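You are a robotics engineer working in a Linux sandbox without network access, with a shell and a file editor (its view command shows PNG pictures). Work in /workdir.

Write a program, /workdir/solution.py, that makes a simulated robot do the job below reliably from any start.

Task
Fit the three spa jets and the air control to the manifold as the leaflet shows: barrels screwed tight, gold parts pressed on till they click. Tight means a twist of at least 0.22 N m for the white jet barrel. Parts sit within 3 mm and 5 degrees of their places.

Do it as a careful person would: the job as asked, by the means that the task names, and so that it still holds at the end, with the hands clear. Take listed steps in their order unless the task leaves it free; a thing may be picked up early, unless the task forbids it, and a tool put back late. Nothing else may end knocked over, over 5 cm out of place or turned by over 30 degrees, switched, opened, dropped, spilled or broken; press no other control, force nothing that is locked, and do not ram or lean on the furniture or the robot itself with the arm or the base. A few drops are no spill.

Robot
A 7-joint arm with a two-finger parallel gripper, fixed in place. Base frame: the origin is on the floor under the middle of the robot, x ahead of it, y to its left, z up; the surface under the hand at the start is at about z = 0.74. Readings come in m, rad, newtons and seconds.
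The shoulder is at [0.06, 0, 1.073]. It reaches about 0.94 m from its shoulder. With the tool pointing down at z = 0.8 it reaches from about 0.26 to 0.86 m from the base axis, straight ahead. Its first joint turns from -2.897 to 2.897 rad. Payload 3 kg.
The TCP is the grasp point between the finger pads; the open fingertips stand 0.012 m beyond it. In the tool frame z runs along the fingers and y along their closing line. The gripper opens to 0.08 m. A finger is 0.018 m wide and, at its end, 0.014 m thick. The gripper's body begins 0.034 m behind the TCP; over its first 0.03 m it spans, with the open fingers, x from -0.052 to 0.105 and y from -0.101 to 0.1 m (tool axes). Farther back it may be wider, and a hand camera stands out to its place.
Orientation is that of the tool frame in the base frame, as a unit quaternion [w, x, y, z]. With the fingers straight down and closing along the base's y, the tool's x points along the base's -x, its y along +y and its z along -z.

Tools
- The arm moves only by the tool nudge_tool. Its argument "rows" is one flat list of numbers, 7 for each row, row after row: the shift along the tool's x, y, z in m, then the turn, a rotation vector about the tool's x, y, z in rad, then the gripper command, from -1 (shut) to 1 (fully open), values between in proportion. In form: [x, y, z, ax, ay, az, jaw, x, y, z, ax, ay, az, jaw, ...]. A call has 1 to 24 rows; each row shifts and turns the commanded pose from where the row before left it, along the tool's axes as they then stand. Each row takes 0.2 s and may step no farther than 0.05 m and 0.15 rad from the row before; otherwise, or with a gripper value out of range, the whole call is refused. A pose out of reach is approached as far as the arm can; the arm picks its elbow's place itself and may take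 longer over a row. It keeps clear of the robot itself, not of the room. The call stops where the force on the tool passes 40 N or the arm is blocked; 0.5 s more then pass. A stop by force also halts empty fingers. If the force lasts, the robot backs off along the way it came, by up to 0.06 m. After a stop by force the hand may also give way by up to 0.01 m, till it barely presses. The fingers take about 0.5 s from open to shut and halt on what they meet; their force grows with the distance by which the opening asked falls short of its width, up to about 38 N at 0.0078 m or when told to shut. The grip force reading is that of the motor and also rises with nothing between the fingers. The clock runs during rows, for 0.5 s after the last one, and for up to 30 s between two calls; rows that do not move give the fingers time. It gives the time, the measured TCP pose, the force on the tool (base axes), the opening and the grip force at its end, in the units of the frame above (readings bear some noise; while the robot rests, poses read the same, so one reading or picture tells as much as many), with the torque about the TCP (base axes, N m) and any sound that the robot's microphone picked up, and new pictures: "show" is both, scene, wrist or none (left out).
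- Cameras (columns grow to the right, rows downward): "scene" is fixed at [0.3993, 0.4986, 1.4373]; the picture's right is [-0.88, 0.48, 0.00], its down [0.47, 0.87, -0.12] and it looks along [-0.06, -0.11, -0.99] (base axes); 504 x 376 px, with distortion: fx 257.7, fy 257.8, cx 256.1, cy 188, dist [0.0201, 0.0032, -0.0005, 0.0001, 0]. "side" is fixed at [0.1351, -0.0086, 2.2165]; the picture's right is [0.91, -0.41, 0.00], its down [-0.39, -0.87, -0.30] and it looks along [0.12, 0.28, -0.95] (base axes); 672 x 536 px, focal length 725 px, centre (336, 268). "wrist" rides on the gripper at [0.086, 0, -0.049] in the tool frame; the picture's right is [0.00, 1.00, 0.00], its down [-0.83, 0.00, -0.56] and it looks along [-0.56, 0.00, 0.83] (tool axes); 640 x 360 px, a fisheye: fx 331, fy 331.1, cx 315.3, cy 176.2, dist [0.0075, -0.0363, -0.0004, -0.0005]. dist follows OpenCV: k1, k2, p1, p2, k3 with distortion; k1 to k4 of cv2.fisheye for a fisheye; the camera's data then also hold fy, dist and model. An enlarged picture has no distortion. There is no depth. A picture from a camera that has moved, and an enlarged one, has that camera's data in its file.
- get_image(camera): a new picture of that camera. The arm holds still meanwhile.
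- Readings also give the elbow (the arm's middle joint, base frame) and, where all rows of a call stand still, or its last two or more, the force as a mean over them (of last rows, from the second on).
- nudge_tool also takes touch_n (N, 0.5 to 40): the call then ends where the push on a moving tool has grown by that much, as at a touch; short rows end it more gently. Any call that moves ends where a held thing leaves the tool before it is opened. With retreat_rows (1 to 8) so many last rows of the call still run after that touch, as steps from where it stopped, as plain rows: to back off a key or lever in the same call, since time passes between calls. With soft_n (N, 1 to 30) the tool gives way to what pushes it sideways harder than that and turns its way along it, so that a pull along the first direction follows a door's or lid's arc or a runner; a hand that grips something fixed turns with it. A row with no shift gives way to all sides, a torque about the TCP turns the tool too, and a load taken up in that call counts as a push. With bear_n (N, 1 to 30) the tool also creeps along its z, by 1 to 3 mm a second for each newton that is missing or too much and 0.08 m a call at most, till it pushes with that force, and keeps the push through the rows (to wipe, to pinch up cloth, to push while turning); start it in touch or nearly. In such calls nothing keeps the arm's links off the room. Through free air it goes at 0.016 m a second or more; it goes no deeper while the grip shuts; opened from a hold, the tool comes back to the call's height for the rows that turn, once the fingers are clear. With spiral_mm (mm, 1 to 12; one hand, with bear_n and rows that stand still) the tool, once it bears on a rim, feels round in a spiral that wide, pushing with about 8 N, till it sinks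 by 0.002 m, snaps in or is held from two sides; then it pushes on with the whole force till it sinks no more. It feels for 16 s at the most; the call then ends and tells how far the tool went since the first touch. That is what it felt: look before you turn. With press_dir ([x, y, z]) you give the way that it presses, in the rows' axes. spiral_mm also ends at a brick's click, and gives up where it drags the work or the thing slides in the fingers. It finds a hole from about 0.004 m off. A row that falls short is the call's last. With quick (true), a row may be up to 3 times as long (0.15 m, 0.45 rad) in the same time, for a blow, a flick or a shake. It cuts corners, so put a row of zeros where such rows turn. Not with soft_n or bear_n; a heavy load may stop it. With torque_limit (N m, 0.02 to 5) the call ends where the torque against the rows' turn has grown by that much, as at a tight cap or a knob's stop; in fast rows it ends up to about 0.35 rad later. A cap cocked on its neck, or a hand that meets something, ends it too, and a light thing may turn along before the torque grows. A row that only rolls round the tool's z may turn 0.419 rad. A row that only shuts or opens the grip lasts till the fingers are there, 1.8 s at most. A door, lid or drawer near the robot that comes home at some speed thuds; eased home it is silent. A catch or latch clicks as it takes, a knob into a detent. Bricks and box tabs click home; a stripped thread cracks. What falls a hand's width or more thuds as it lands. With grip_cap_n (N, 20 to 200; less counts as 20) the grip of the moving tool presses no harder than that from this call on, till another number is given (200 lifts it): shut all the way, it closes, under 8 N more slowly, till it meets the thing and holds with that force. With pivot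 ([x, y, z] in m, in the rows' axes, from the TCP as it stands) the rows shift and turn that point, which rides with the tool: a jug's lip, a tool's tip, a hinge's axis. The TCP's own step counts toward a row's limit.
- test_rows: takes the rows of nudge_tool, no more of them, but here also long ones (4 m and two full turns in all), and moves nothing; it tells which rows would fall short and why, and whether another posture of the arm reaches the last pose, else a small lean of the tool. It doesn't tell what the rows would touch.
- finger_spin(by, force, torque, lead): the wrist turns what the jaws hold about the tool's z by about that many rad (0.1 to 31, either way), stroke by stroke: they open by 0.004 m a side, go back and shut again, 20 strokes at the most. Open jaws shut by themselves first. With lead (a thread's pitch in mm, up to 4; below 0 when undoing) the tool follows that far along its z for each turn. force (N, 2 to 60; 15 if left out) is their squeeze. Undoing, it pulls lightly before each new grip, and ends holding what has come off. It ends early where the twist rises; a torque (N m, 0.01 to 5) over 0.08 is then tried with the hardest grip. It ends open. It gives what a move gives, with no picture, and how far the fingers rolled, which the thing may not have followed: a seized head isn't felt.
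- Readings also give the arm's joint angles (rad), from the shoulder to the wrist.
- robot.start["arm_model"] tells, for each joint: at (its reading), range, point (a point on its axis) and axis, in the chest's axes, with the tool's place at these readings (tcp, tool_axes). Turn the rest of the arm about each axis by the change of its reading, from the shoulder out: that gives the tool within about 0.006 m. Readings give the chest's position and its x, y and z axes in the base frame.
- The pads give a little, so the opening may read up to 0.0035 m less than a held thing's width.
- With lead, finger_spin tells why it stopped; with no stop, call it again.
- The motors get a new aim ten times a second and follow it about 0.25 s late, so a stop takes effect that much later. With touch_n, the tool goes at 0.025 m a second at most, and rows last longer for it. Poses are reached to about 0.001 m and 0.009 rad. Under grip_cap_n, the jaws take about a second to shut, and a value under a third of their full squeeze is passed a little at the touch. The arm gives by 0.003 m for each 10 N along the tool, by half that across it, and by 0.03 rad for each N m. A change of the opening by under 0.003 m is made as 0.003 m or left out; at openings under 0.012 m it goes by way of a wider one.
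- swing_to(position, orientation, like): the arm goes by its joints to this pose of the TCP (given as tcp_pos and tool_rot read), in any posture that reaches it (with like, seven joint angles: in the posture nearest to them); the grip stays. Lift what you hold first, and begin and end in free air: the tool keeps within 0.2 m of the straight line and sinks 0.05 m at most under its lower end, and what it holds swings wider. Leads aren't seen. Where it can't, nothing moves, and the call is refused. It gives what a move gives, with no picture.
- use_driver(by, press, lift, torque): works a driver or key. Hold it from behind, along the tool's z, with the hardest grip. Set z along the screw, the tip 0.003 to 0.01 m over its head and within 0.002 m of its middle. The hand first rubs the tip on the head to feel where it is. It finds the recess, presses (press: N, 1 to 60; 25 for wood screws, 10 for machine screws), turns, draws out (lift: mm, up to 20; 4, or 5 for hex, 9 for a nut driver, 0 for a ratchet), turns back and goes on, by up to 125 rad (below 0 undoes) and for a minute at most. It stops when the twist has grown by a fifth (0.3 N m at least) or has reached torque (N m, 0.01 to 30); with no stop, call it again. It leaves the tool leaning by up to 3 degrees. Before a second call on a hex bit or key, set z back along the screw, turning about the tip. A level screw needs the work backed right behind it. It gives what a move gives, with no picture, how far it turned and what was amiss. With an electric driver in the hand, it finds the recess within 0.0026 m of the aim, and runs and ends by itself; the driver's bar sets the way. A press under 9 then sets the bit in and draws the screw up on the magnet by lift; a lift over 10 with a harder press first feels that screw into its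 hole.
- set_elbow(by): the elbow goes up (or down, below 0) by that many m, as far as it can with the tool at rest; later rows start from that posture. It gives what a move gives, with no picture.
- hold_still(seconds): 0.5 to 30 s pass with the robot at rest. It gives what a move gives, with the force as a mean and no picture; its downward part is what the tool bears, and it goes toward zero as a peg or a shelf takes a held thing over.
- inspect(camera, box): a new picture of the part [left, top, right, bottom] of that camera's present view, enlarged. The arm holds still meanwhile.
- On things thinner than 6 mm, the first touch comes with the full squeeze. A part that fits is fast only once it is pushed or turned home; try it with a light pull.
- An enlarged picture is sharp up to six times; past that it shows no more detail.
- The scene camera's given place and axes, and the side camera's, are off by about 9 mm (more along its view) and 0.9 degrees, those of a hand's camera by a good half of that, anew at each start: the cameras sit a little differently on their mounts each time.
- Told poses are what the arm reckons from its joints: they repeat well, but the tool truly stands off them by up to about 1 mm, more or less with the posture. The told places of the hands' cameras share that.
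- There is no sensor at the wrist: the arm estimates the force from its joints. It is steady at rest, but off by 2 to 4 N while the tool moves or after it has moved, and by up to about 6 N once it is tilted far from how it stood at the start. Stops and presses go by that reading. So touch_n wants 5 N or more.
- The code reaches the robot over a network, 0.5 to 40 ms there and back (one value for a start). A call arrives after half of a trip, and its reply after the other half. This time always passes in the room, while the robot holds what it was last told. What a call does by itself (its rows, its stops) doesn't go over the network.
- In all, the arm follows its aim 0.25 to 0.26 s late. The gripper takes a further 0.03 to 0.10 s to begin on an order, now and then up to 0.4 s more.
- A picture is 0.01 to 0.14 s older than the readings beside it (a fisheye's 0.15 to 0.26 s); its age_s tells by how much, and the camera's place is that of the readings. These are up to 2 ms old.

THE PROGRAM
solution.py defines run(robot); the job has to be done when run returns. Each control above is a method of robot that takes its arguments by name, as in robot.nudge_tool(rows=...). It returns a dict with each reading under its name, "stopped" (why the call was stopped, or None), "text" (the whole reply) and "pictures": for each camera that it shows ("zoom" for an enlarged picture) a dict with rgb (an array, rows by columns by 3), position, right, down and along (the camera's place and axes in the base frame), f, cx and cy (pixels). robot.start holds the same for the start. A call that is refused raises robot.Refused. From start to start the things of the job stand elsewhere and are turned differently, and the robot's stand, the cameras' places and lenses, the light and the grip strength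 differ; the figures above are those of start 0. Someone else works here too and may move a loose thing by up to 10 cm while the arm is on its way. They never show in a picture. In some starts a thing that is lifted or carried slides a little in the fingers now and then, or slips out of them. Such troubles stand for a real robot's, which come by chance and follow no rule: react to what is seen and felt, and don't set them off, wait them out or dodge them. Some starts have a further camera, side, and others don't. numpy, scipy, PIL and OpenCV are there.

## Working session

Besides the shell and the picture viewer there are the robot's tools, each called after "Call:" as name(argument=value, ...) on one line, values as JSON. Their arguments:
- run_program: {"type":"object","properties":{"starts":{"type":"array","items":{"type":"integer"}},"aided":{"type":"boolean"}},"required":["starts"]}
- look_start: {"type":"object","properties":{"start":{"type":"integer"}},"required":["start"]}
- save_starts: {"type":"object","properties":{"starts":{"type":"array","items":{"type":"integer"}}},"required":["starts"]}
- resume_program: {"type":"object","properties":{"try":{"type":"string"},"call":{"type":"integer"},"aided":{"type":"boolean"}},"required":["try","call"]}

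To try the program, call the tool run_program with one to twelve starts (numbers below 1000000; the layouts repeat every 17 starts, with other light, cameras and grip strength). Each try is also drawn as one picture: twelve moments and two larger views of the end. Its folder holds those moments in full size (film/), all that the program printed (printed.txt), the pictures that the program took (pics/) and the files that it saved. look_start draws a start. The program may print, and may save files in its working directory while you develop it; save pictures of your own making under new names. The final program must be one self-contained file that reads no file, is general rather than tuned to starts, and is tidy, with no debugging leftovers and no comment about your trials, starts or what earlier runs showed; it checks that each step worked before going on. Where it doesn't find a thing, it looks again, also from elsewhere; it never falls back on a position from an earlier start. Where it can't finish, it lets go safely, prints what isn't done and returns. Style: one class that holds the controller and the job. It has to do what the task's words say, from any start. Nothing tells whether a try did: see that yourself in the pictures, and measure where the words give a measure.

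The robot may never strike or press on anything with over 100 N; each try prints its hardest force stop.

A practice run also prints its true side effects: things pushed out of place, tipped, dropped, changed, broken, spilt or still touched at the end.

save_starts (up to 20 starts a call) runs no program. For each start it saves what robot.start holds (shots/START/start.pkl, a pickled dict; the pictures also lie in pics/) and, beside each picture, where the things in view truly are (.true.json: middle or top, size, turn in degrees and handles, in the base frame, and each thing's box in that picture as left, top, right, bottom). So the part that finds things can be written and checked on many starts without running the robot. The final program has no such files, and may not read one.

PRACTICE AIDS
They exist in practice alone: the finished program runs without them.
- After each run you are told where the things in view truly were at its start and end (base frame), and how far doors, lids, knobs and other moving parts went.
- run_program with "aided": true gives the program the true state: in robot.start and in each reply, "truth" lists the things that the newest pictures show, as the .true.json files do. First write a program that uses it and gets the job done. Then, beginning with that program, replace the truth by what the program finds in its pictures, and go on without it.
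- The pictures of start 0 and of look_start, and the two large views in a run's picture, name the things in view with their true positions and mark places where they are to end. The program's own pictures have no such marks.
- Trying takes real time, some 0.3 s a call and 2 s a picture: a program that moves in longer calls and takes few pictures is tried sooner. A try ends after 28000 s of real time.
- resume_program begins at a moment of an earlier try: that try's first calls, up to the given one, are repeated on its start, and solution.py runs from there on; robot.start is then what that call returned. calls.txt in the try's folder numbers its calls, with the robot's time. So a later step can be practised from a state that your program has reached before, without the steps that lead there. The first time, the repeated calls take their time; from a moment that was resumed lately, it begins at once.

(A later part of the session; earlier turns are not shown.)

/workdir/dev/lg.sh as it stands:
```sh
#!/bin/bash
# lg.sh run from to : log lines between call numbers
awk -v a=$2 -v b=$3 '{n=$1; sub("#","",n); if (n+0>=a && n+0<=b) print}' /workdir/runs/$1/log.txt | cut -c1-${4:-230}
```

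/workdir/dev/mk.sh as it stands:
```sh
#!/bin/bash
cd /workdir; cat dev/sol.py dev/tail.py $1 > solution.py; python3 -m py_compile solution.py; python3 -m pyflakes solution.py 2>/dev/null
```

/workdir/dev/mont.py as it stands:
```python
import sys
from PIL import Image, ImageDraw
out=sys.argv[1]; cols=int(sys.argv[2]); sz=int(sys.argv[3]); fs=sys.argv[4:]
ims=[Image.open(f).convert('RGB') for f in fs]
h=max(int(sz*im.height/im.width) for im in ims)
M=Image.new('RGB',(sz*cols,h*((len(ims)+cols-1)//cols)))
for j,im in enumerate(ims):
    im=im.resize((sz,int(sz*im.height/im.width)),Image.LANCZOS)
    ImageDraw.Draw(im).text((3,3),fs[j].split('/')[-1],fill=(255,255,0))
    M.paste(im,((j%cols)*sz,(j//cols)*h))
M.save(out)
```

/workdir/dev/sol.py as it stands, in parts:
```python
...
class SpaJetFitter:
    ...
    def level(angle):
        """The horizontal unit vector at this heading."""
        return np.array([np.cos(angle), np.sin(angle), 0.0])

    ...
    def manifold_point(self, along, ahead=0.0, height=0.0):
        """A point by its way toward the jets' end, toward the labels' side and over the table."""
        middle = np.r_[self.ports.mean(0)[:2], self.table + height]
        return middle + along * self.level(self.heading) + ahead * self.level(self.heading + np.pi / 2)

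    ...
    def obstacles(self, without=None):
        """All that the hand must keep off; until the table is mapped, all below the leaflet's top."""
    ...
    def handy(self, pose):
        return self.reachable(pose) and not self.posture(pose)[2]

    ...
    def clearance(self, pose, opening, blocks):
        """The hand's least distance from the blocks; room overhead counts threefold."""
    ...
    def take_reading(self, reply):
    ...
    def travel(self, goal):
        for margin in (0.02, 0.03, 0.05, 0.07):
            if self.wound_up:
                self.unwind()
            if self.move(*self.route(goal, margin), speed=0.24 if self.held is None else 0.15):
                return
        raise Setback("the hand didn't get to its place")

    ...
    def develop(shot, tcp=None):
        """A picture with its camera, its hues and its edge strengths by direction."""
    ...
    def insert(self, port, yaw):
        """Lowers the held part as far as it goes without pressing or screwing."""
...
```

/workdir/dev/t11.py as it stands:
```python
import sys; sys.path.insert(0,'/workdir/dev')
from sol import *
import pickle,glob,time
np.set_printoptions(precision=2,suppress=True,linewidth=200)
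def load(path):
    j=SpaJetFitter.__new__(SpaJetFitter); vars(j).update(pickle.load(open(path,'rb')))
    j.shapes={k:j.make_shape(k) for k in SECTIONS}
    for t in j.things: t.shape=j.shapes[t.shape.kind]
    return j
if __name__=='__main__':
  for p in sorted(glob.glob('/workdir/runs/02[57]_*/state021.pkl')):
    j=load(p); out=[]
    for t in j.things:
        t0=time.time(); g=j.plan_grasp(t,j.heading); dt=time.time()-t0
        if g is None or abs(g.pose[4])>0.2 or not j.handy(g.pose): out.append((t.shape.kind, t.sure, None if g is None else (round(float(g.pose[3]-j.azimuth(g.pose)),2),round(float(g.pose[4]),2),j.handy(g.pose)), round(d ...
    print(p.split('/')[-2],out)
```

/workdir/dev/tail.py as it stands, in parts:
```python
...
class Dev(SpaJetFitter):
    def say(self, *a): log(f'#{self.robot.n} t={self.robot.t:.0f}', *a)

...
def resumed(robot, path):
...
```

View /tmp/a.png

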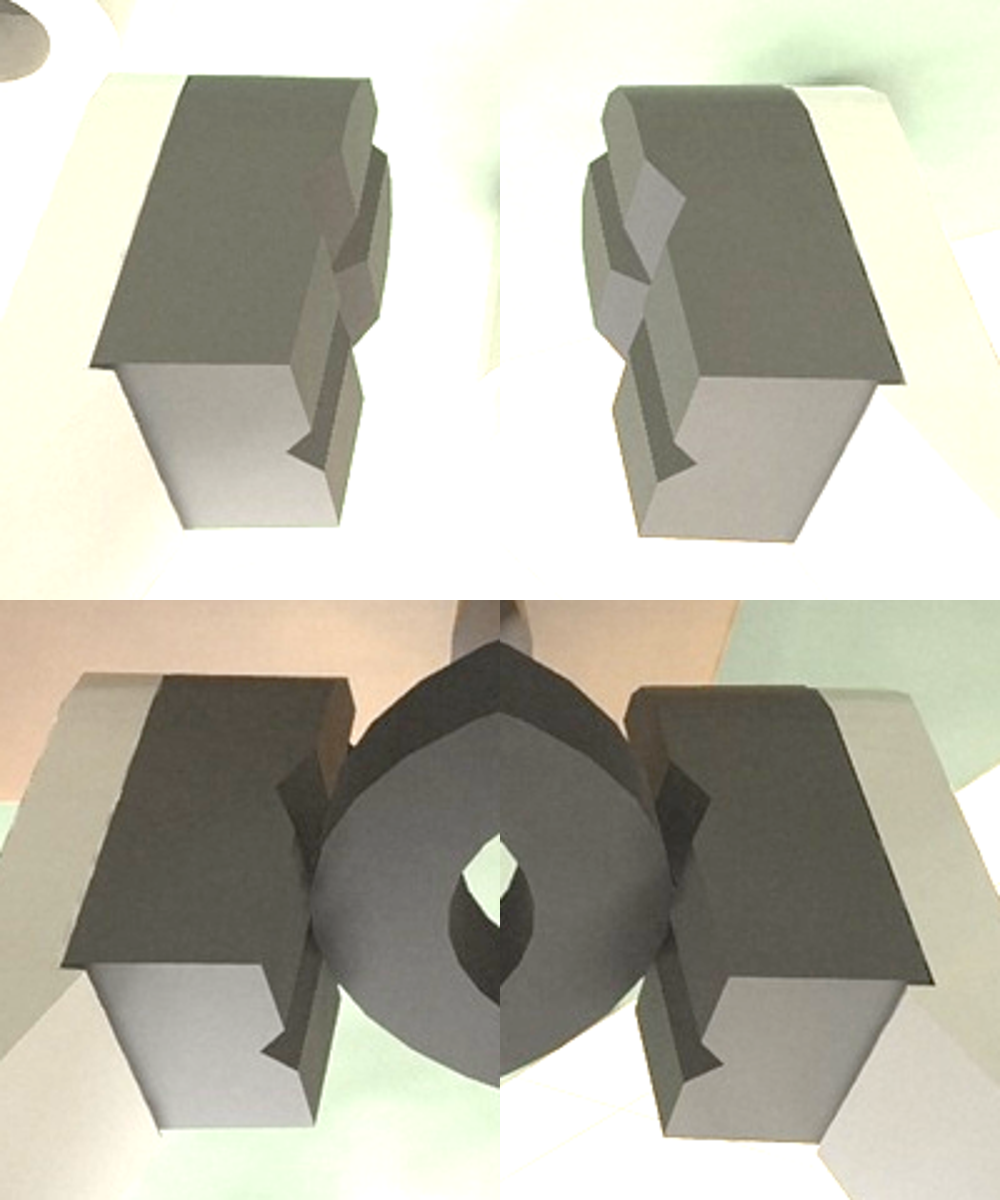

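```bash
cd /workdir; dev/lg.sh 033_start14 255 330 210 | grep -v " up " | head -70; python3 - <<'EOF'
import sys; sys.path.insert(0,'dev')
from t11 import *
import glob
f=sorted(glob.glob('runs/033_start14/state*.pkl'))[-1]; print(f)
j=load(f); p=np.array([0.467,0.249,0.753])-j.manifold_point(0)
print(p@j.level(j.heading), p@j.level(j.heading+np.pi/2), j.heading, j.ports)
EOF
ls runs/033_start14/pics | wc -l; grep -c inspect runs/033_start14/calls.txt
```

```text
#257 t=668 port spout s=0.96 d [-0.3 -0.1  0.5] ax [-0.1 -0. ] true-off [-0.3  0.1 -1. ] tilt 0
#257 t=668 ===== spout 3
#261 t=675 take spout [535.7  19.4 740.9] s=0.79 yaw 2.36 pitch 0.00 room 29
#264 t=679 held [-0.2  0.  36.7] w=13.9
   #265 nudge_tool {} ['stopped in row 13: the held thing left the tool'] F [0.7, 0.5, 0.2] z 869.2
#266 t=683 SETBACK the spout slipped out of the fingers
#266 t=683 ===== spout 3
#272 t=691 loose spout s=0.66 d [ -0.1   0.7 -27.9] ax [   0.2 -158.9] true-off [ 0.8 -1.   2.5] tilt 0
#272 t=691 loose spout s=0.51 d [  3.9  -2.  -26.6] ax [ 10.6 152.3] true-off [-3.2  1.7  1.2] tilt 0
#272 t=691 overview [392.2 378.4 740. ]
#274 t=714 overview [293.3 279.2 740. ]
#276 t=717 overview [576.3 194.8 740. ]
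#278 t=722 overview [477.4  95.6 740. ]
#280 t=726 overview [476.9 463.3 740. ]
#282 t=731 overview [661.  279.7 740. ]
#284 t=735 overview [208.1 562.  740. ]
#286 t=741 overview [109.2 462.8 740. ]
#288 t=743 overview [292.8 646.9 740. ]
#290 t=747 overview [760.4  11.2 740. ]
#292 t=753 overview [661.5 -88.  740. ]
#294 t=756 overview [845.1  96.1 740. ]
#296 t=760 overview [ 24.  745.6 740. ]
#299 t=768 overview [-74.9 646.4 740. ]
#301 t=771 overview [108.7 830.5 740. ]
#323 t=808 loose spout s=0.43 d [-0.3  0.3  4. ] ax [106.4 134.7] true-off [-57.3  57.5  25.6] tilt 0
#323 t=808 loose spout s=0.38 d [ -2.1   1.  -13.3] ax [146.  162.5] true-off [-38.6 -15.3 -64.1] tilt 101
#327 t=830 loose spout s=0.73 d [  0.    0.4 -26.6] ax [ 0.2 76.2] true-off [ 0.6 -0.7  1.2] tilt 0
runs/033_start14/state266.pkl
-0.10432637059275764 0.03876747406600258 2.3575301938072037 [[0.51 0.26 0.8 ]
 [0.45 0.32 0.8 ]
 [0.39 0.38 0.8 ]
 [0.33 0.44 0.8 ]]
204
99
```

View /workdir/runs/033_start14/film.png

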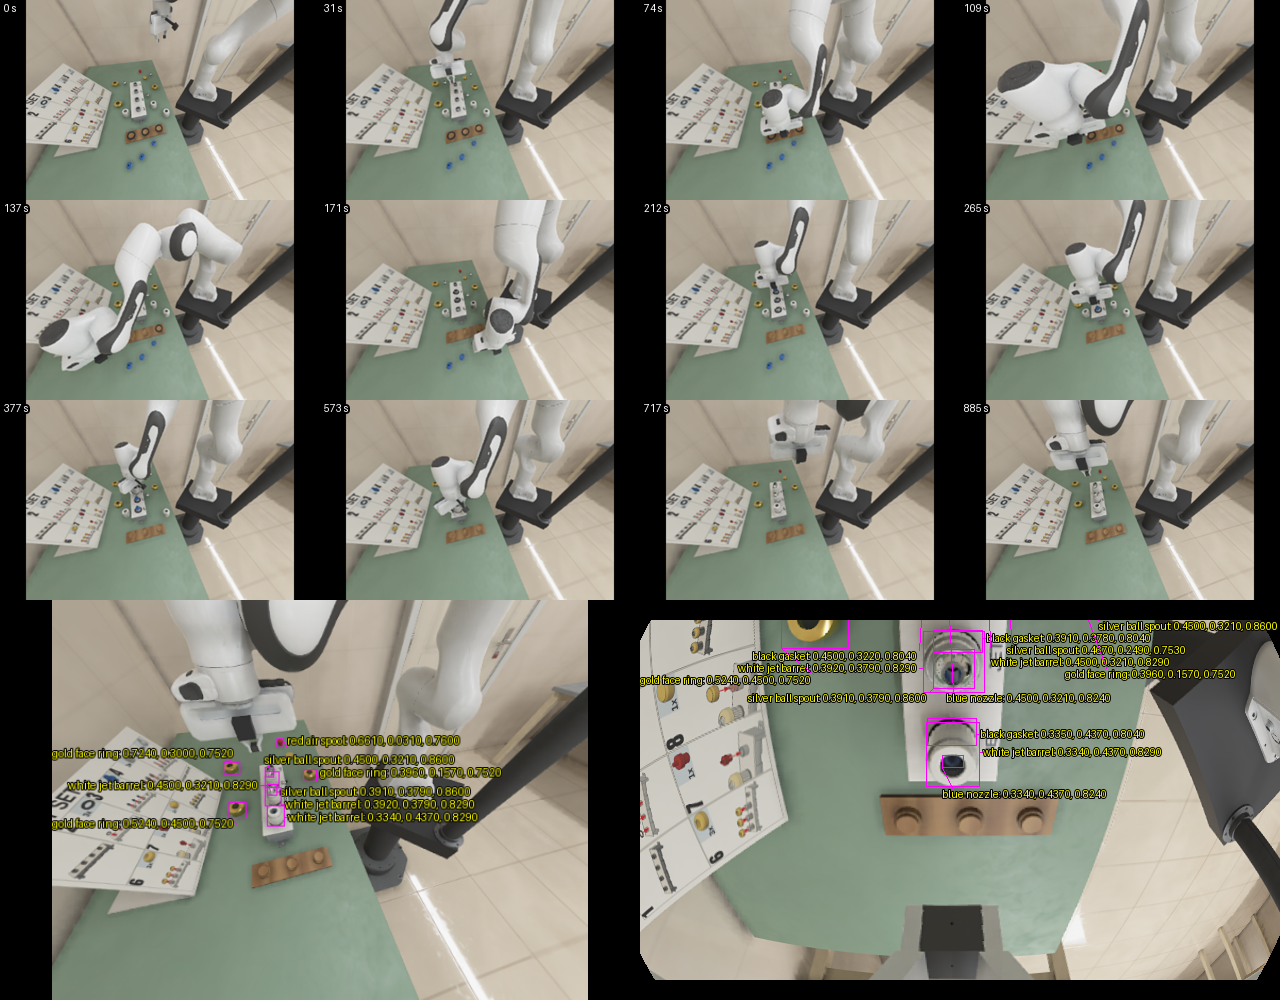

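```bash
cd /workdir/runs/033_start14; ls pics/*zoom.png | tail -16 | tr '\n' ' '; python3 /workdir/dev/mont.py /tmp/a.png 3 500 $(ls pics/*zoom.png | tail -16 | head -9)
```

```text
pics/348_zoom.png pics/350_zoom.png pics/352_zoom.png pics/354_zoom.png pics/356_zoom.png pics/358_zoom.png pics/361_zoom.png pics/363_zoom.png pics/365_zoom.png pics/367_zoom.png pics/369_zoom.png pics/371_zoom.png pics/373_zoom.png pics/375_zoom.png pics/378_zoom.png pics/380_zoom.png 
```

View /tmp/a.png

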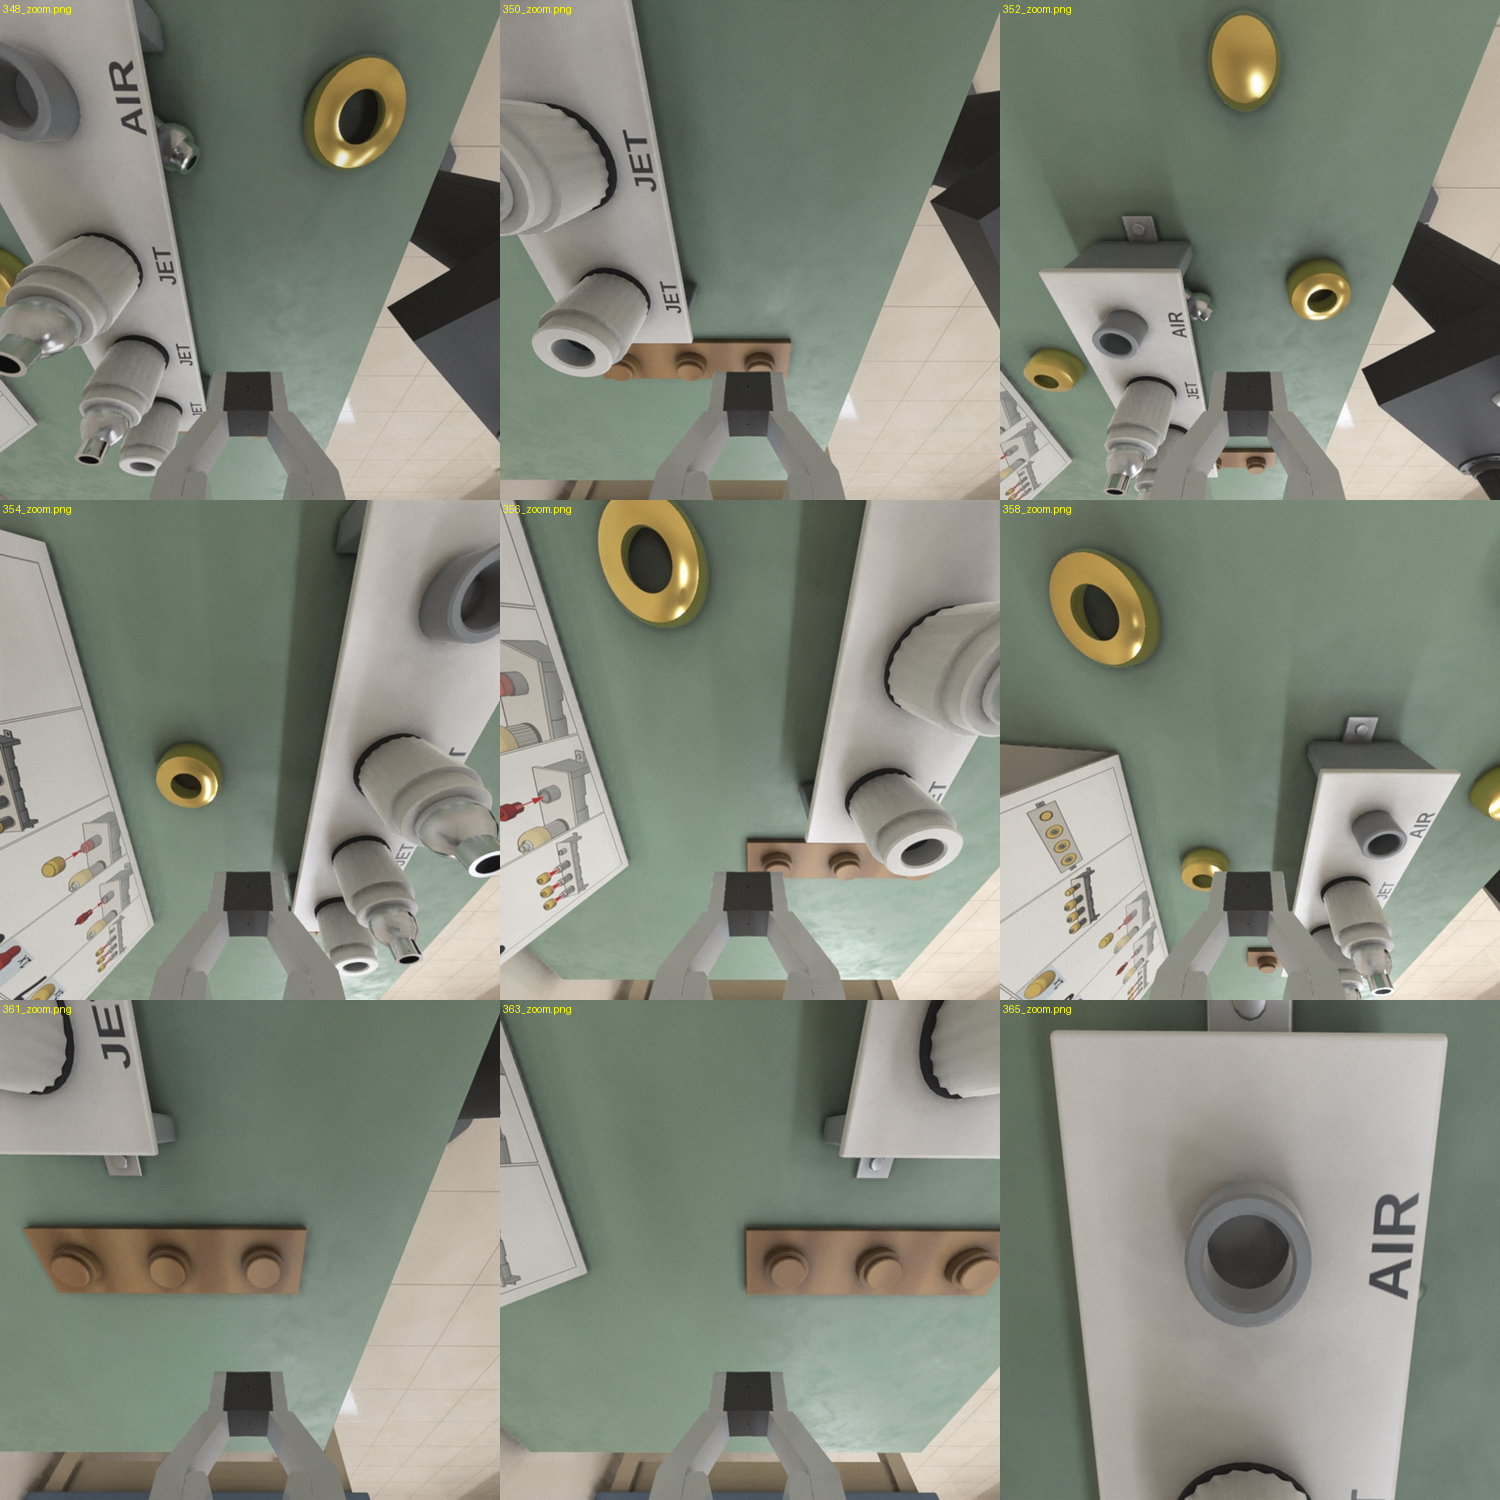

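```bash
cd /workdir; dev/lg.sh 033_start10 252 296 210 | head -50; dev/lg.sh 033_start7 336 400 230 | head -60; grep -E "^(34[0-9]|35[0-9]|36[0-9]) " runs/033_start7/joints.txt
```

```text
#254 t=585 held [ 0.1  0.  28. ] w=44.0
#256 t=589 hand barrel s=0.92 d [-0.   0.  -0.2] ax [0.  0.2] true-off [-0.5  0.  -0.6] tilt 0
   #258 nudge_tool {'touch_n': 10} ['stopped in row 12: TOUCH'] F [0.9, 1.9, -1.1] z 840.8
#258 t=594 inserted true-off [ 0.  -0.3  6.4] tilt 0 [ 0.4 -0.2  7.2] F [0.9, 1.9, -1.1]
#262 t=598 port barrel s=0.92 d [0.5 0.  7.1] ax [-0.3 -0.3] true-off [-0.4 -0.3 -0.7] tilt 0
   #265 finger_spin {'by': 12, 'force': 15, 'torque': 0.32, 'lead': 2.0} ['fingers rolled: 12.008', 'strokes: 5'] F [1.0, 1.9, -0.8] z 835.7
   #266 finger_spin {'by': 12, 'force': 15, 'torque': 0.32, 'lead': 2.0} ['fingers rolled: 6.667', 'strokes: 4', 'stopped: the twist at the wrist rose to the torque asked for'] F [0.1, 2.4, 0.2] z 833.4
#269 t=690 port barrel s=0.92 d [0.5 0.  1. ] ax [-0.3 -0.2] true-off [-0.5 -0.3 -0.6] tilt 0
#269 t=690 ===== spout 1
#274 t=699 loose spout s=0.39 d [ -1.3 -19.9  -2.5] ax [  85.  -148.8] true-off [  1.7 185.4 -59.8] tilt 0
#274 t=699 loose spout s=0.42 d [  1.4 -24.9  -4.4] ax [146.2  -1. ] true-off [ -1.  190.4 -58. ] tilt 0
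#274 t=699 SETBACK what looked like a loose spout isn't one
#274 t=699 ===== spout 1
#279 t=727 loose spout s=0.56 d [ -4.9 -12.4  -6. ] ax [ 83.4 -44.9] true-off [-21.8 203.7 -56.4] tilt 0
#279 t=727 loose spout s=0.55 d [ -7.6 -14.8  -4. ] ax [ 83.5 -44.9] true-off [-19.  206.1 -58.3] tilt 0
#281 t=750 up spout s=0.22 d [-13.8  10.9  -0. ] ax [ 40.3 -40.2] true-off [ -7.9 192.8 -56.4] tilt 0
#281 t=750 SETBACK the spout is no longer where it was
#281 t=750 ===== spout 1
#286 t=756 loose spout s=0.38 d [-22.4  12.8   0.4] ax [104.3 -43.1] true-off [  0.6 190.9 -56.8] tilt 0
#286 t=756 loose spout s=0.45 d [-17.2   8.4   7.8] ax [146.8 -43.2] true-off [ -4.5 195.3 -64.2] tilt 0
#288 t=777 up spout s=0.50 d [ 2.3 -1.7  0. ] ax [ 22.8 -21.4] true-off [ -6.8 197.  -64.2] tilt 0
#288 t=777 take spout [ 300.7 -404.2  834.5] s=0.45 yaw 2.39 pitch -0.50 room 5
#291 t=783 held [-13.3   0.   -2.5] w=29.0
   #292 nudge_tool {} ['stopped in row 2: the force on the tool passed its limit at 41 N (the readings are from after the stop)'] F [3.3, -4.3, -0.1] z 826.2
   #293 nudge_tool {} ['stopped in row 2: the force on the tool passed its limit at 44 N (the readings are from after the stop)'] F [3.2, -3.9, -0.5] z 826.4
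   #294 nudge_tool {} ['stopped in row 2: the force on the tool passed its limit at 40 N (the readings are from after the stop)'] F [3.3, -3.1, -1.4] z 826.3
   #295 nudge_tool {} ['stopped in row 2: the force on the tool passed its limit at 49 N (the readings are from after the stop)'] F [3.2, -1.6, -1.4] z 826.5
#295 t=790 SETBACK the hand didn't get to its place
#295 t=790 ===== spout 1
   #296 nudge_tool {} ['stopped in row 2: the force on the tool passed its limit at 42 N (the readings are from after the stop)'] F [3.6, -3.5, -1.6] z 826.6
#337 t=858 up spool s=0.93 d [-0.2  1.1  0. ] ax [0. 0.] true-off [-0.2 -0.6 -0.1] tilt 0
#337 t=858 take spool [  78.5 -555.1  741.1] s=0.72 yaw 0.79 pitch 0.00 room 60
#340 t=862 held [ 0.5  0.  30. ] w=26.5
   #341 nudge_tool {} ['stopped in row 5: the held thing left the tool'] F [1.0, -0.5, 0.6] z 790.1
#342 t=865 SETBACK the spool slipped out of the fingers
#342 t=865 ===== spool 0
#344 t=867 things - [] + [('spool?', [97, -569, 760])]
#349 t=874 loose spool s=0.95 d [ 1.8 -1.2 -5.9] ax [ 74.6 -74.6] true-off [0.2 0.6 0.8] tilt 75
#351 t=882 up spool s=0.86 d [-0.7  2.   0. ] ax [ 14.6 -53.3] true-off [ 0.8 -1.4  0.8] tilt 75
#351 t=882 take spool [  91.4 -551.4  749.6] s=0.95 yaw 1.84 pitch -0.40 room 60
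#354 t=887 held [-16.9   0.   17.2] w=26.7
   #355 nudge_tool {} ['the forearm leant on something, up to 22 N', 'stopped in row 20: the force on the tool passed its limit at 40 N (the readings are from after the stop)'] F [-0.1, -1.9, -1.5] z 790.5
   #356 nudge_tool {} ['the forearm leant on something, up to 25 N', 'stopped in row 4: the arm was blocked'] F [0.1, -2.7, -0.9] z 797.4
   #357 nudge_tool {} ['the forearm leant on something, up to 42 N', 'stopped in row 5: the arm was blocked'] F [-1.2, -0.8, -1.3] z 800.1
   #358 nudge_tool {} ['the forearm leant on something, up to 22 N', 'stopped in row 7: the arm was blocked'] F [0.8, -2.8, -0.7] z 801.6
#358 t=896 SETBACK the hand didn't get to its place
   #359 nudge_tool {} ['the forearm leant on something, up to 31 N', 'stopped in row 4: the arm was blocked (forearm on something outside)'] F [1.5, -1.2, -1.5] z 799.6
   #360 nudge_tool {} ['the forearm leant on something, up to 47 N', 'hardest press of base, trunk or arm so far: 40 N', 'stopped in row 5: the arm was blocked (forearm on something outside)'] F [-0.8, -1.3, -1.3] z 798.6
   #361 nudge_tool {} ['the forearm leant on something, up to 29 N', 'hardest press of base, trunk or arm so far: 40 N', 'stopped in row 5: the arm was blocked'] F [0.6, -1.9, -2.3] z 797.2
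   #362 nudge_tool {} ['the forearm leant on something, up to 32 N', 'hardest press of base, trunk or arm so far: 40 N', 'stopped in row 8: the arm was blocked'] F [1.0, -1.2, -0.7] z 798.9
#362 t=903 ===== spool 0
   #363 nudge_tool {} ['the forearm leant on something, up to 46 N', 'hardest press of base, trunk or arm so far: 40 N', 'stopped in row 5: the arm was blocked (forearm on something outside)'] F [0.1, -0.7, -1.7] z 798.6
   #364 nudge_tool {} ['the forearm leant on something, up to 42 N', 'hardest press of base, trunk or arm so far: 40 N', 'stopped in row 4: the arm was blocked (forearm on something outside)'] F [1.1, -1.5, -2.1] z 798.8
   #365 nudge_tool {} ['the forearm leant on something, up to 46 N', 'hardest press of base, trunk or arm so far: 40 N', 'stopped in row 5: the force on the tool passed its limit at 40 N (the readings are from after the stop)'] F 
   #366 nudge_tool {} ['the forearm leant on something, up to 30 N', 'hardest press of base, trunk or arm so far: 40 N', 'stopped in row 8: the arm was blocked'] F [0.7, -2.5, -0.7] z 798.6
#366 t=909 SETBACK the hand didn't get to its place
#366 t=909 ===== spool 0
   #367 nudge_tool {} ['the forearm leant on something, up to 33 N', 'hardest press of base, trunk or arm so far: 40 N', 'stopped in row 4: the arm was blocked (forearm on something outside)'] F [0.1, -2.4, -1.8] z 797.3
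   #368 nudge_tool {} ['the forearm leant on something, up to 36 N', 'hardest press of base, trunk or arm so far: 40 N', 'stopped in row 4: the arm was blocked (forearm on something outside)'] F [-0.4, -1.6, -1.2] z 795.9
   #369 nudge_tool {} ['the forearm leant on something, up to 39 N', 'hardest press of base, trunk or arm so far: 40 N', 'stopped in row 5: the arm was blocked (forearm on something outside)'] F [0.7, -1.5, -0.9] z 796.4
   #370 nudge_tool {} ['the forearm leant on something, up to 26 N', 'hardest press of base, trunk or arm so far: 40 N', 'stopped in row 8: the arm was blocked (forearm on something outside)'] F [0.2, -1.5, -1.0] z 799.6
#370 t=915 SETBACK the hand didn't get to its place
   #371 nudge_tool {} ['the forearm leant on something, up to 71 N', 'hardest press of base, trunk or arm so far: 62 N', 'stopped in row 5: the arm was blocked (forearm on something outside)'] F [-0.3, -2.5, -0.8] z 797.7
   #372 nudge_tool {} ['the forearm leant on something, up to 34 N', 'hardest press of base, trunk or arm so far: 62 N', 'stopped in row 5: the arm was blocked (forearm on something outside)'] F [0.3, -0.7, -0.9] z 797.8
   #373 nudge_tool {} ['the forearm leant on something, up to 48 N', 'hardest press of base, trunk or arm so far: 62 N', 'stopped in row 5: the arm was blocked (forearm on something outside)'] F [0.7, -1.3, -1.3] z 797.4
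   #374 nudge_tool {} ['the forearm leant on something, up to 42 N', 'hardest press of base, trunk or arm so far: 62 N', 'stopped in row 8: the arm was blocked (forearm on something outside)'] F [-0.9, -0.1, -0.9] z 796.9
#374 t=922 ===== spool 0
   #375 nudge_tool {} ['the forearm leant on something, up to 40 N', 'hardest press of base, trunk or arm so far: 62 N', 'stopped in row 4: the arm was blocked (forearm on something outside)'] F [0.4, -2.0, -1.4] z 797.4
   #376 nudge_tool {} ['the forearm leant on something, up to 49 N', 'hardest press of base, trunk or arm so far: 62 N', 'stopped in row 5: the arm was blocked (forearm on something outside)'] F [0.0, -1.7, -0.5] z 795.9
   #377 nudge_tool {} ['the forearm leant on something, up to 18 N', 'hardest press of base, trunk or arm so far: 62 N', 'stopped in row 6: the arm was blocked (forearm on something outside)'] F [0.3, -1.6, -0.9] z 796.8
   #378 nudge_tool {} ['the forearm leant on something, up to 11 N', 'hardest press of base, trunk or arm so far: 62 N', 'stopped in row 8: the arm was blocked'] F [0.0, -1.6, -1.2] z 797.3
#378 t=928 SETBACK the hand didn't get to its place
#378 t=928 ===== spool 0
   #379 nudge_tool {} ['the forearm leant on something, up to 43 N', 'hardest press of base, trunk or arm so far: 62 N', 'stopped in row 5: the arm was blocked (forearm on something outside)'] F [0.0, -1.7, -1.2] z 796.4
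   #380 nudge_tool {} ['the forearm leant on something, up to 43 N', 'hardest press of base, trunk or arm so far: 62 N', 'stopped in row 5: the arm was blocked (forearm on something outside)'] F [0.7, -1.4, -1.7] z 795.5
   #381 nudge_tool {} ['the forearm leant on something, up to 21 N', 'hardest press of base, trunk or arm so far: 62 N', 'stopped in row 5: the arm was blocked (forearm on something outside)'] F [0.6, -2.1, -0.9] z 794.3
   #382 nudge_tool {} ['the forearm leant on something, up to 39 N', 'hardest press of base, trunk or arm so far: 62 N', 'stopped in row 8: the arm was blocked'] F [1.2, -0.8, -2.0] z 794.9
#382 t=935 SETBACK the hand didn't get to its place
   #383 nudge_tool {} ['the forearm leant on something, up to 47 N', 'hardest press of base, trunk or arm so far: 62 N'] F [0.4, -1.7, -1.7] z 794.7
   #384 nudge_tool {} ['the forearm leant on something, up to 47 N', 'hardest press of base, trunk or arm so far: 62 N', 'stopped in row 4: the arm was blocked (forearm on something outside)'] F [-0.3, -2.2, -1.1] z 794.4
   #385 nudge_tool {} ['the forearm leant on something, up to 10 N', 'hardest press of base, trunk or arm so far: 62 N', 'stopped in row 5: the arm was blocked'] F [-0.3, -1.4, -1.0] z 794.2
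   #386 nudge_tool {} ['the forearm leant on something, up to 18 N', 'hardest press of base, trunk or arm so far: 62 N', 'stopped in row 9: the arm was blocked (forearm on something outside)'] F [0.8, -1.3, -1.3] z 793.5
#386 t=941 ===== spool 0
   #387 nudge_tool {} ['the forearm leant on something, up to 24 N', 'hardest press of base, trunk or arm so far: 62 N', 'stopped in row 4: the arm was blocked (forearm on something outside)'] F [0.2, -1.7, -1.3] z 793.8
   #388 nudge_tool {} ['the forearm leant on something, up to 39 N', 'hardest press of base, trunk or arm so far: 62 N'] F [0.3, -1.7, -1.1] z 793.7
   #389 nudge_tool {} ['the forearm leant on something, up to 42 N', 'hardest press of base, trunk or arm so far: 62 N', 'stopped in row 5: the arm was blocked (forearm on something outside)'] F [1.4, -2.4, -0.8] z 792.0
   #390 nudge_tool {} ['the forearm leant on something, up to 48 N', 'hardest press of base, trunk or arm so far: 62 N', 'stopped in row 9: the arm was blocked'] F [1.1, -0.9, -1.4] z 793.9
#390 t=948 SETBACK the hand didn't get to its place
#390 t=948 ===== spool 0
   #391 nudge_tool {} ['the forearm leant on something, up to 46 N', 'hardest press of base, trunk or arm so far: 62 N', 'stopped in row 5: the arm was blocked (forearm on something outside)'] F [0.6, -1.1, -2.3] z 793.5
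340 nudge_tool [0.08, -0.556, 0.771] [-0.9, 0.68, -0.58, 2.12, 0.74, 0.54, -2.82] [0.182, -0.227, 1.274]
341 nudge_tool [0.156, -0.503, 0.79] [-0.68, 0.55, -0.62, 2.3, 0.71, 0.48, -2.66] [0.203, -0.178, 1.307]
342 hold_still [0.156, -0.503, 0.79] [-0.68, 0.55, -0.62, 2.29, 0.71, 0.49, -2.67] [0.203, -0.178, 1.307]
343 nudge_tool [0.177, -0.479, 0.948] [-0.31, 0.03, -1.02, 2.4, 0.04, 0.72, -2.15] [0.09, -0.083, 1.387]
345 nudge_tool [0.128, -0.535, 0.91] [-0.52, 0.35, -0.92, 2.24, 0.42, 0.73, -2.53] [0.162, -0.135, 1.353]
348 nudge_tool [0.063, -0.598, 0.865] [-0.84, 0.59, -0.76, 2.01, 0.59, 0.76, -2.74] [0.17, -0.206, 1.302]
350 nudge_tool [0.102, -0.59, 0.8] [-1.03, 0.81, -0.52, 1.67, 0.33, 1.17, -3.52] [0.167, -0.261, 1.238]
352 nudge_tool [0.098, -0.573, 0.759] [-1.08, 0.83, -0.45, 1.73, 0.31, 1.06, -3.51] [0.162, -0.267, 1.23]
353 nudge_tool [0.098, -0.573, 0.759] [-1.08, 0.83, -0.45, 1.73, 0.31, 1.06, -3.51] [0.162, -0.267, 1.23]
354 nudge_tool [0.098, -0.573, 0.759] [-1.08, 0.83, -0.45, 1.73, 0.31, 1.06, -3.51] [0.162, -0.268, 1.23]
355 nudge_tool [0.117, -0.584, 0.79] [-0.19, 1.32, -1.09, 2.03, 0.52, 0.59, -1.68] [0.356, -0.131, 1.116]
356 nudge_tool [0.119, -0.587, 0.797] [-0.17, 1.36, -1.12, 2.0, 0.49, 0.65, -1.63] [0.36, -0.126, 1.105]
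357 nudge_tool [0.119, -0.586, 0.8] [-0.16, 1.36, -1.13, 2.01, 0.47, 0.65, -1.61] [0.36, -0.124, 1.105]
358 nudge_tool [0.119, -0.585, 0.802] [-0.16, 1.36, -1.13, 2.01, 0.46, 0.65, -1.61] [0.361, -0.124, 1.105]
359 nudge_tool [0.119, -0.586, 0.8] [-0.17, 1.35, -1.12, 2.01, 0.46, 0.65, -1.61] [0.36, -0.125, 1.106]
360 nudge_tool [0.119, -0.587, 0.799] [-0.17, 1.35, -1.12, 2.0, 0.46, 0.64, -1.61] [0.359, -0.126, 1.107]
361 nudge_tool [0.12, -0.588, 0.797] [-0.18, 1.35, -1.12, 2.0, 0.45, 0.65, -1.6] [0.358, -0.128, 1.108]
362 nudge_tool [0.118, -0.587, 0.799] [-0.18, 1.34, -1.11, 2.0, 0.43, 0.64, -1.59] [0.358, -0.129, 1.111]
363 nudge_tool [0.12, -0.586, 0.799] [-0.18, 1.34, -1.11, 2.0, 0.43, 0.64, -1.58] [0.358, -0.128, 1.111]
364 nudge_tool [0.12, -0.588, 0.799] [-0.18, 1.34, -1.11, 2.0, 0.43, 0.64, -1.57] [0.358, -0.129, 1.111]
365 nudge_tool [0.12, -0.584, 0.799] [-0.18, 1.32, -1.11, 2.01, 0.41, 0.65, -1.58] [0.357, -0.128, 1.116]
366 nudge_tool [0.118, -0.586, 0.799] [-0.19, 1.32, -1.1, 2.01, 0.39, 0.64, -1.56] [0.356, -0.131, 1.116]
367 nudge_tool [0.119, -0.587, 0.797] [-0.19, 1.32, -1.1, 2.0, 0.39, 0.64, -1.55] [0.356, -0.132, 1.116]
368 nudge_tool [0.12, -0.587, 0.796] [-0.19, 1.31, -1.1, 2.0, 0.39, 0.64, -1.55] [0.355, -0.133, 1.117]
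369 nudge_tool [0.12, -0.588, 0.796] [-0.2, 1.31, -1.1, 2.0, 0.38, 0.64, -1.54] [0.355, -0.134, 1.117]
```

```bash
cd /workdir; grep -E "survey|things" runs/033_start10/log.txt | cut -c1-260 | head -30; cd runs/033_start10; python3 /workdir/dev/mont.py /tmp/a.png 3 450 d274_loose_spout.jpg d274_loose1_spout.jpg d279_loose_spout.jpg d279_loose1_spout.jpg d286_loose_spout.jpg d286_loose1_spout.jpg
```

```text
#22 t=38 survey ports [[297.9, -402.2, 801.8], [472.0, -227.7, 801.8]] n 20 [('barrel', 0.26), ('spout', 0.47), ('spout', 0.36)] leaflet True
#37 t=80 things - [('gasket?', [520, -94, 761])] + [('gasket', [521, -94, 760])]
#50 t=100 things - [('gasket?', [625, -15, 747])] + [('gasket', [625, -16, 742])]
#65 t=129 things - [('gasket?', [176, -345, 743])] + [('gasket', [175, -345, 742])]
#102 t=183 things - [('gasket?', [776, -135, 747])] + [('gasket', [775, -136, 742])]
#122 t=212 things - [('gasket', [455, -43, 760])] + [('gasket', [464, -34, 760])]
#138 t=237 things - [('gasket?', [625, -15, 747])] + [('gasket', [625, -16, 742])]
```

View /tmp/a.png

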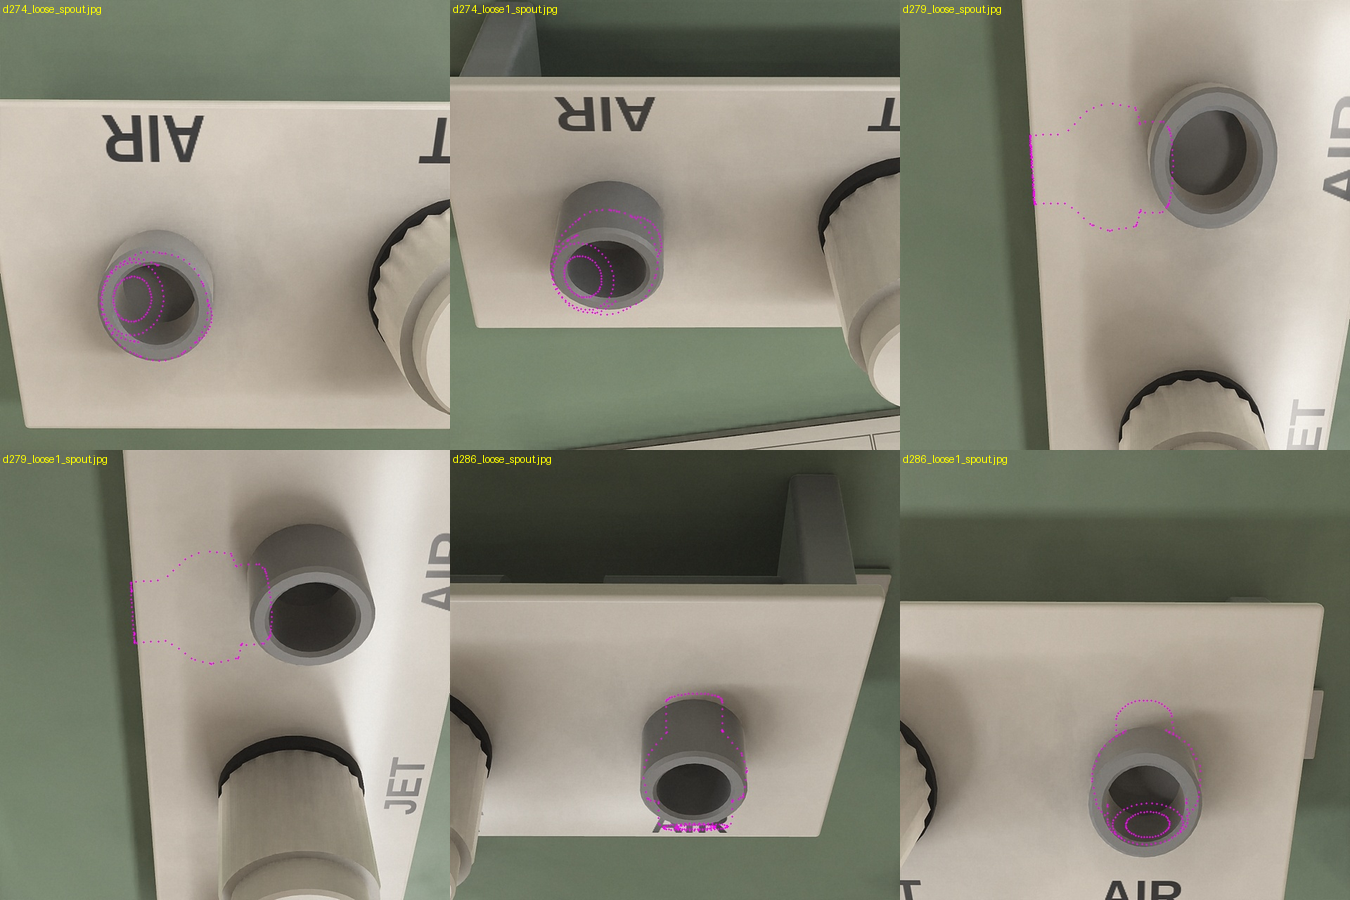

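```bash
cd /workdir; cat > dev/x.py <<'EOF'


def run(robot):
    job = resumed(robot, '033_start14/state266.pkl')
    job.astray = None
    r = job.robot
    pics = []
    for n, (along, ahead, z, turn, pitch) in enumerate([(-0.1, 0.09, 0.06, -1.57, -0.35), (0.0, 0.1, 0.06, -1.57, -0.35), (0.1, 0.1, 0.06, -1.57, -0.35), (-0.1, 0.07, 0.1, -1.57, 0), (-0.21, 0.05, 0.08, -0.6, -0.3)]):
        pose = np.r_[job.manifold_point(along, ahead, z), job.heading + turn, pitch]
        job.say(n, job.clearance(pose, 0, job.obstacles()), job.handy(pose))
        job.travel(pose)
        shot = r.inspect(camera='wrist', box=[175, 10, 455, 290])['pictures']['zoom']
        p = job.develop(shot, job.pose[:3].copy()); pics.append(p)
        cv2.imwrite(f'x{n}.jpg', p.rgb.astype('u1')[..., ::-1])
        job.say('joints', r.last.get('joint angles'))
        rep = job.take_reading(r.set_elbow(by=0.3)); job.aim = job.pose[:3], job.rot
        job.say('elbow', rep['joint angles'], rep['elbow'], rep['text'][-200:].replace('\n', ' | '))
    pickle.dump(pics, open('pics.pkl', 'wb'))
EOF
dev/mk.sh dev/x.py
```

```text
(no output)
```

Call:
resume_program(try="033_start14", call=266, aided=true)

```text
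start 14: the program ran to its end; ended at 722 s after 23 calls; force stops 0; side effects: none; picture: runs/035_start14/film.png
truly, at the start (base frame, m): black gasket middle [0.17, 0.46, 0.76], turned -45.0 degrees; blue nozzle middle [0.151, 0.542, 0.754], turned 99.0 degrees; silver ball spout middle [0.661, 0.249, 0.756], turned -169.0 degrees; black gasket middle [0.226, 0.516, 0.76], turned -45.0 degrees; blue nozzle middle [0.197, 0.678, 0.754], turned -174.0 degrees; silver ball spout middle [0.392, 0.269, 0.756], turned -162.0 degrees; black gasket middle [0.283, 0.573, 0.76], turned -45.0 degrees; blue nozzle middle [0.167, 0.623, 0.754], turned -76.0 degrees; silver ball spout middle [0.536, 0.019, 0.756], turned 74.0 degrees; red air spool middle [0.661, 0.031, 0.76], turned -131.0 degrees; white jet barrel middle [0.294, 0.33, 0.763], turned -71.0 degrees; gold face ring middle [0.724, 0.3, 0.752], turned 105.0 degrees; white jet barrel middle [0.182, 0.344, 0.763], turned 147.0 degrees; gold face ring middle [0.396, 0.157, 0.752], turned -169.0 degrees; white jet barrel middle [0.412, 0.479, 0.763], turned 75.0 degrees; gold face ring middle [0.524, 0.45, 0.752], turned -54.0 degrees
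truly, at the end (base frame, m): black gasket middle [0.335, 0.437, 0.804], turned -44.0 degrees; blue nozzle middle [0.45, 0.321, 0.824], turned 99.0 degrees; silver ball spout middle [0.391, 0.379, 0.86], turned -169.0 degrees; black gasket middle [0.45, 0.322, 0.804], turned -38.0 degrees; blue nozzle middle [0.334, 0.437, 0.824], turned -174.0 degrees; silver ball spout middle [0.45, 0.321, 0.86], turned -73.0 degrees; black gasket middle [0.391, 0.378, 0.804], turned -32.0 degrees; blue nozzle middle [0.392, 0.38, 0.824], turned -76.0 degrees; silver ball spout middle [0.467, 0.249, 0.753], turned 126.0 degrees; red air spool middle [0.661, 0.031, 0.76], turned -131.0 degrees; white jet barrel middle [0.45, 0.321, 0.829], turned -5.0 degrees; gold face ring middle [0.724, 0.3, 0.752], turned 105.0 degrees; white jet barrel middle [0.334, 0.437, 0.829], turned 133.0 degrees; gold face ring middle [0.396, 0.157, 0.752], turned -169.0 degrees; white jet barrel middle [0.392, 0.379, 0.829], turned -25.0 degrees; gold face ring middle [0.524, 0.45, 0.752], turned -54.0 degrees
```

```bash
cd /workdir/runs/035_start14; cut -c1-330 log.txt; python3 /workdir/dev/mont.py /tmp/a.png 3 520 x0.jpg x1.jpg x2.jpg x3.jpg x4.jpg
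```

```text
#266 t=0 0 0.03141972730622833 False
#268 t=688 joints None
   #269 set_elbow {'by': 0.3} ['out of reach, approached as far as the arm can: row 1'] F [0.9, 2.1, -0.4] z 799.8
#269 t=689 elbow [0.632, 0.333, 0.072, 2.47, 2.03, 0.01, -2.119] [0.2029, 0.112, 1.3451] .01, -2.119] | elbow: [0.2029, 0.112, 1.3451] | out of reach, approached as far as the arm can: row 1 | chest position: [0.0, -0.0001, 1.0731] | chest axes: [[1.0, 0.0, 0.0], [0.0, 1.0, 0.0], [0.0, 0.0, 1.0]]
#269 t=689 1 0.04141972730622827 False
#269 t=689 UNWIND
#273 t=696 joints None
   #274 set_elbow {'by': 0.3} ['out of reach, approached as far as the arm can: row 1'] F [0.1, -0.1, 2.2] z 800.2
#274 t=697 elbow [0.991, 0.318, -0.291, 2.847, -0.304, -0.38, 0.246] [0.1749, 0.132, 1.3481] 0.38, 0.246] | elbow: [0.1749, 0.132, 1.3481] | out of reach, approached as far as the arm can: row 1 | chest position: [0.0, -0.0001, 1.0731] | chest axes: [[1.0, 0.0, 0.0], [0.0, 1.0, 0.0], [0.0, 0.0, 1.0]]
#274 t=697 2 0.041419727306228254 False
#274 t=697 UNWIND
#278 t=705 joints None
   #279 set_elbow {'by': 0.3} ['out of reach, approached as far as the arm can: row 1'] F [-0.4, -0.8, 0.1] z 799.7
#279 t=706 elbow [0.152, 0.377, 0.649, 2.566, -1.969, 0.22, 1.88] [0.2279, 0.0759, 1.343]  0.22, 1.88] | elbow: [0.2279, 0.0759, 1.343] | out of reach, approached as far as the arm can: row 1 | chest position: [0.0, -0.0001, 1.0731] | chest axes: [[1.0, 0.0, 0.0], [0.0, 1.0, 0.0], [0.0, 0.0, 1.0]]
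#279 t=706 3 0.02369999999999972 True
#279 t=706 UNWIND
#283 t=714 joints None
   #284 set_elbow {'by': 0.3} ['out of reach, approached as far as the arm can: row 1'] F [-0.4, 0.6, 0.9] z 840.1
#284 t=715 elbow [0.738, 0.173, -0.185, 2.578, 0.07, 0.4, -0.293] [0.1691, 0.079, 1.3699] 0.4, -0.293] | elbow: [0.1691, 0.079, 1.3699] | out of reach, approached as far as the arm can: row 1 | chest position: [0.0, -0.0001, 1.0731] | chest axes: [[1.0, 0.0, 0.0], [0.0, 1.0, 0.0], [0.0, 0.0, 1.0]]
#284 t=715 4 0.027586931971334105 True
#284 t=715 UNWIND
#288 t=722 joints None
   #289 set_elbow {'by': 0.3} ['out of reach, approached as far as the arm can: row 1'] F [0.3, 3.0, 1.0] z 819.4
#289 t=722 elbow [0.449, 0.351, -0.129, 2.351, 0.747, 0.522, -2.1] [0.2321, 0.071, 1.3418] 0.522, -2.1] | elbow: [0.2321, 0.071, 1.3418] | out of reach, approached as far as the arm can: row 1 | chest position: [0.0, -0.0001, 1.0731] | chest axes: [[1.0, 0.0, 0.0], [0.0, 1.0, 0.0], [0.0, 0.0, 1.0]]
```

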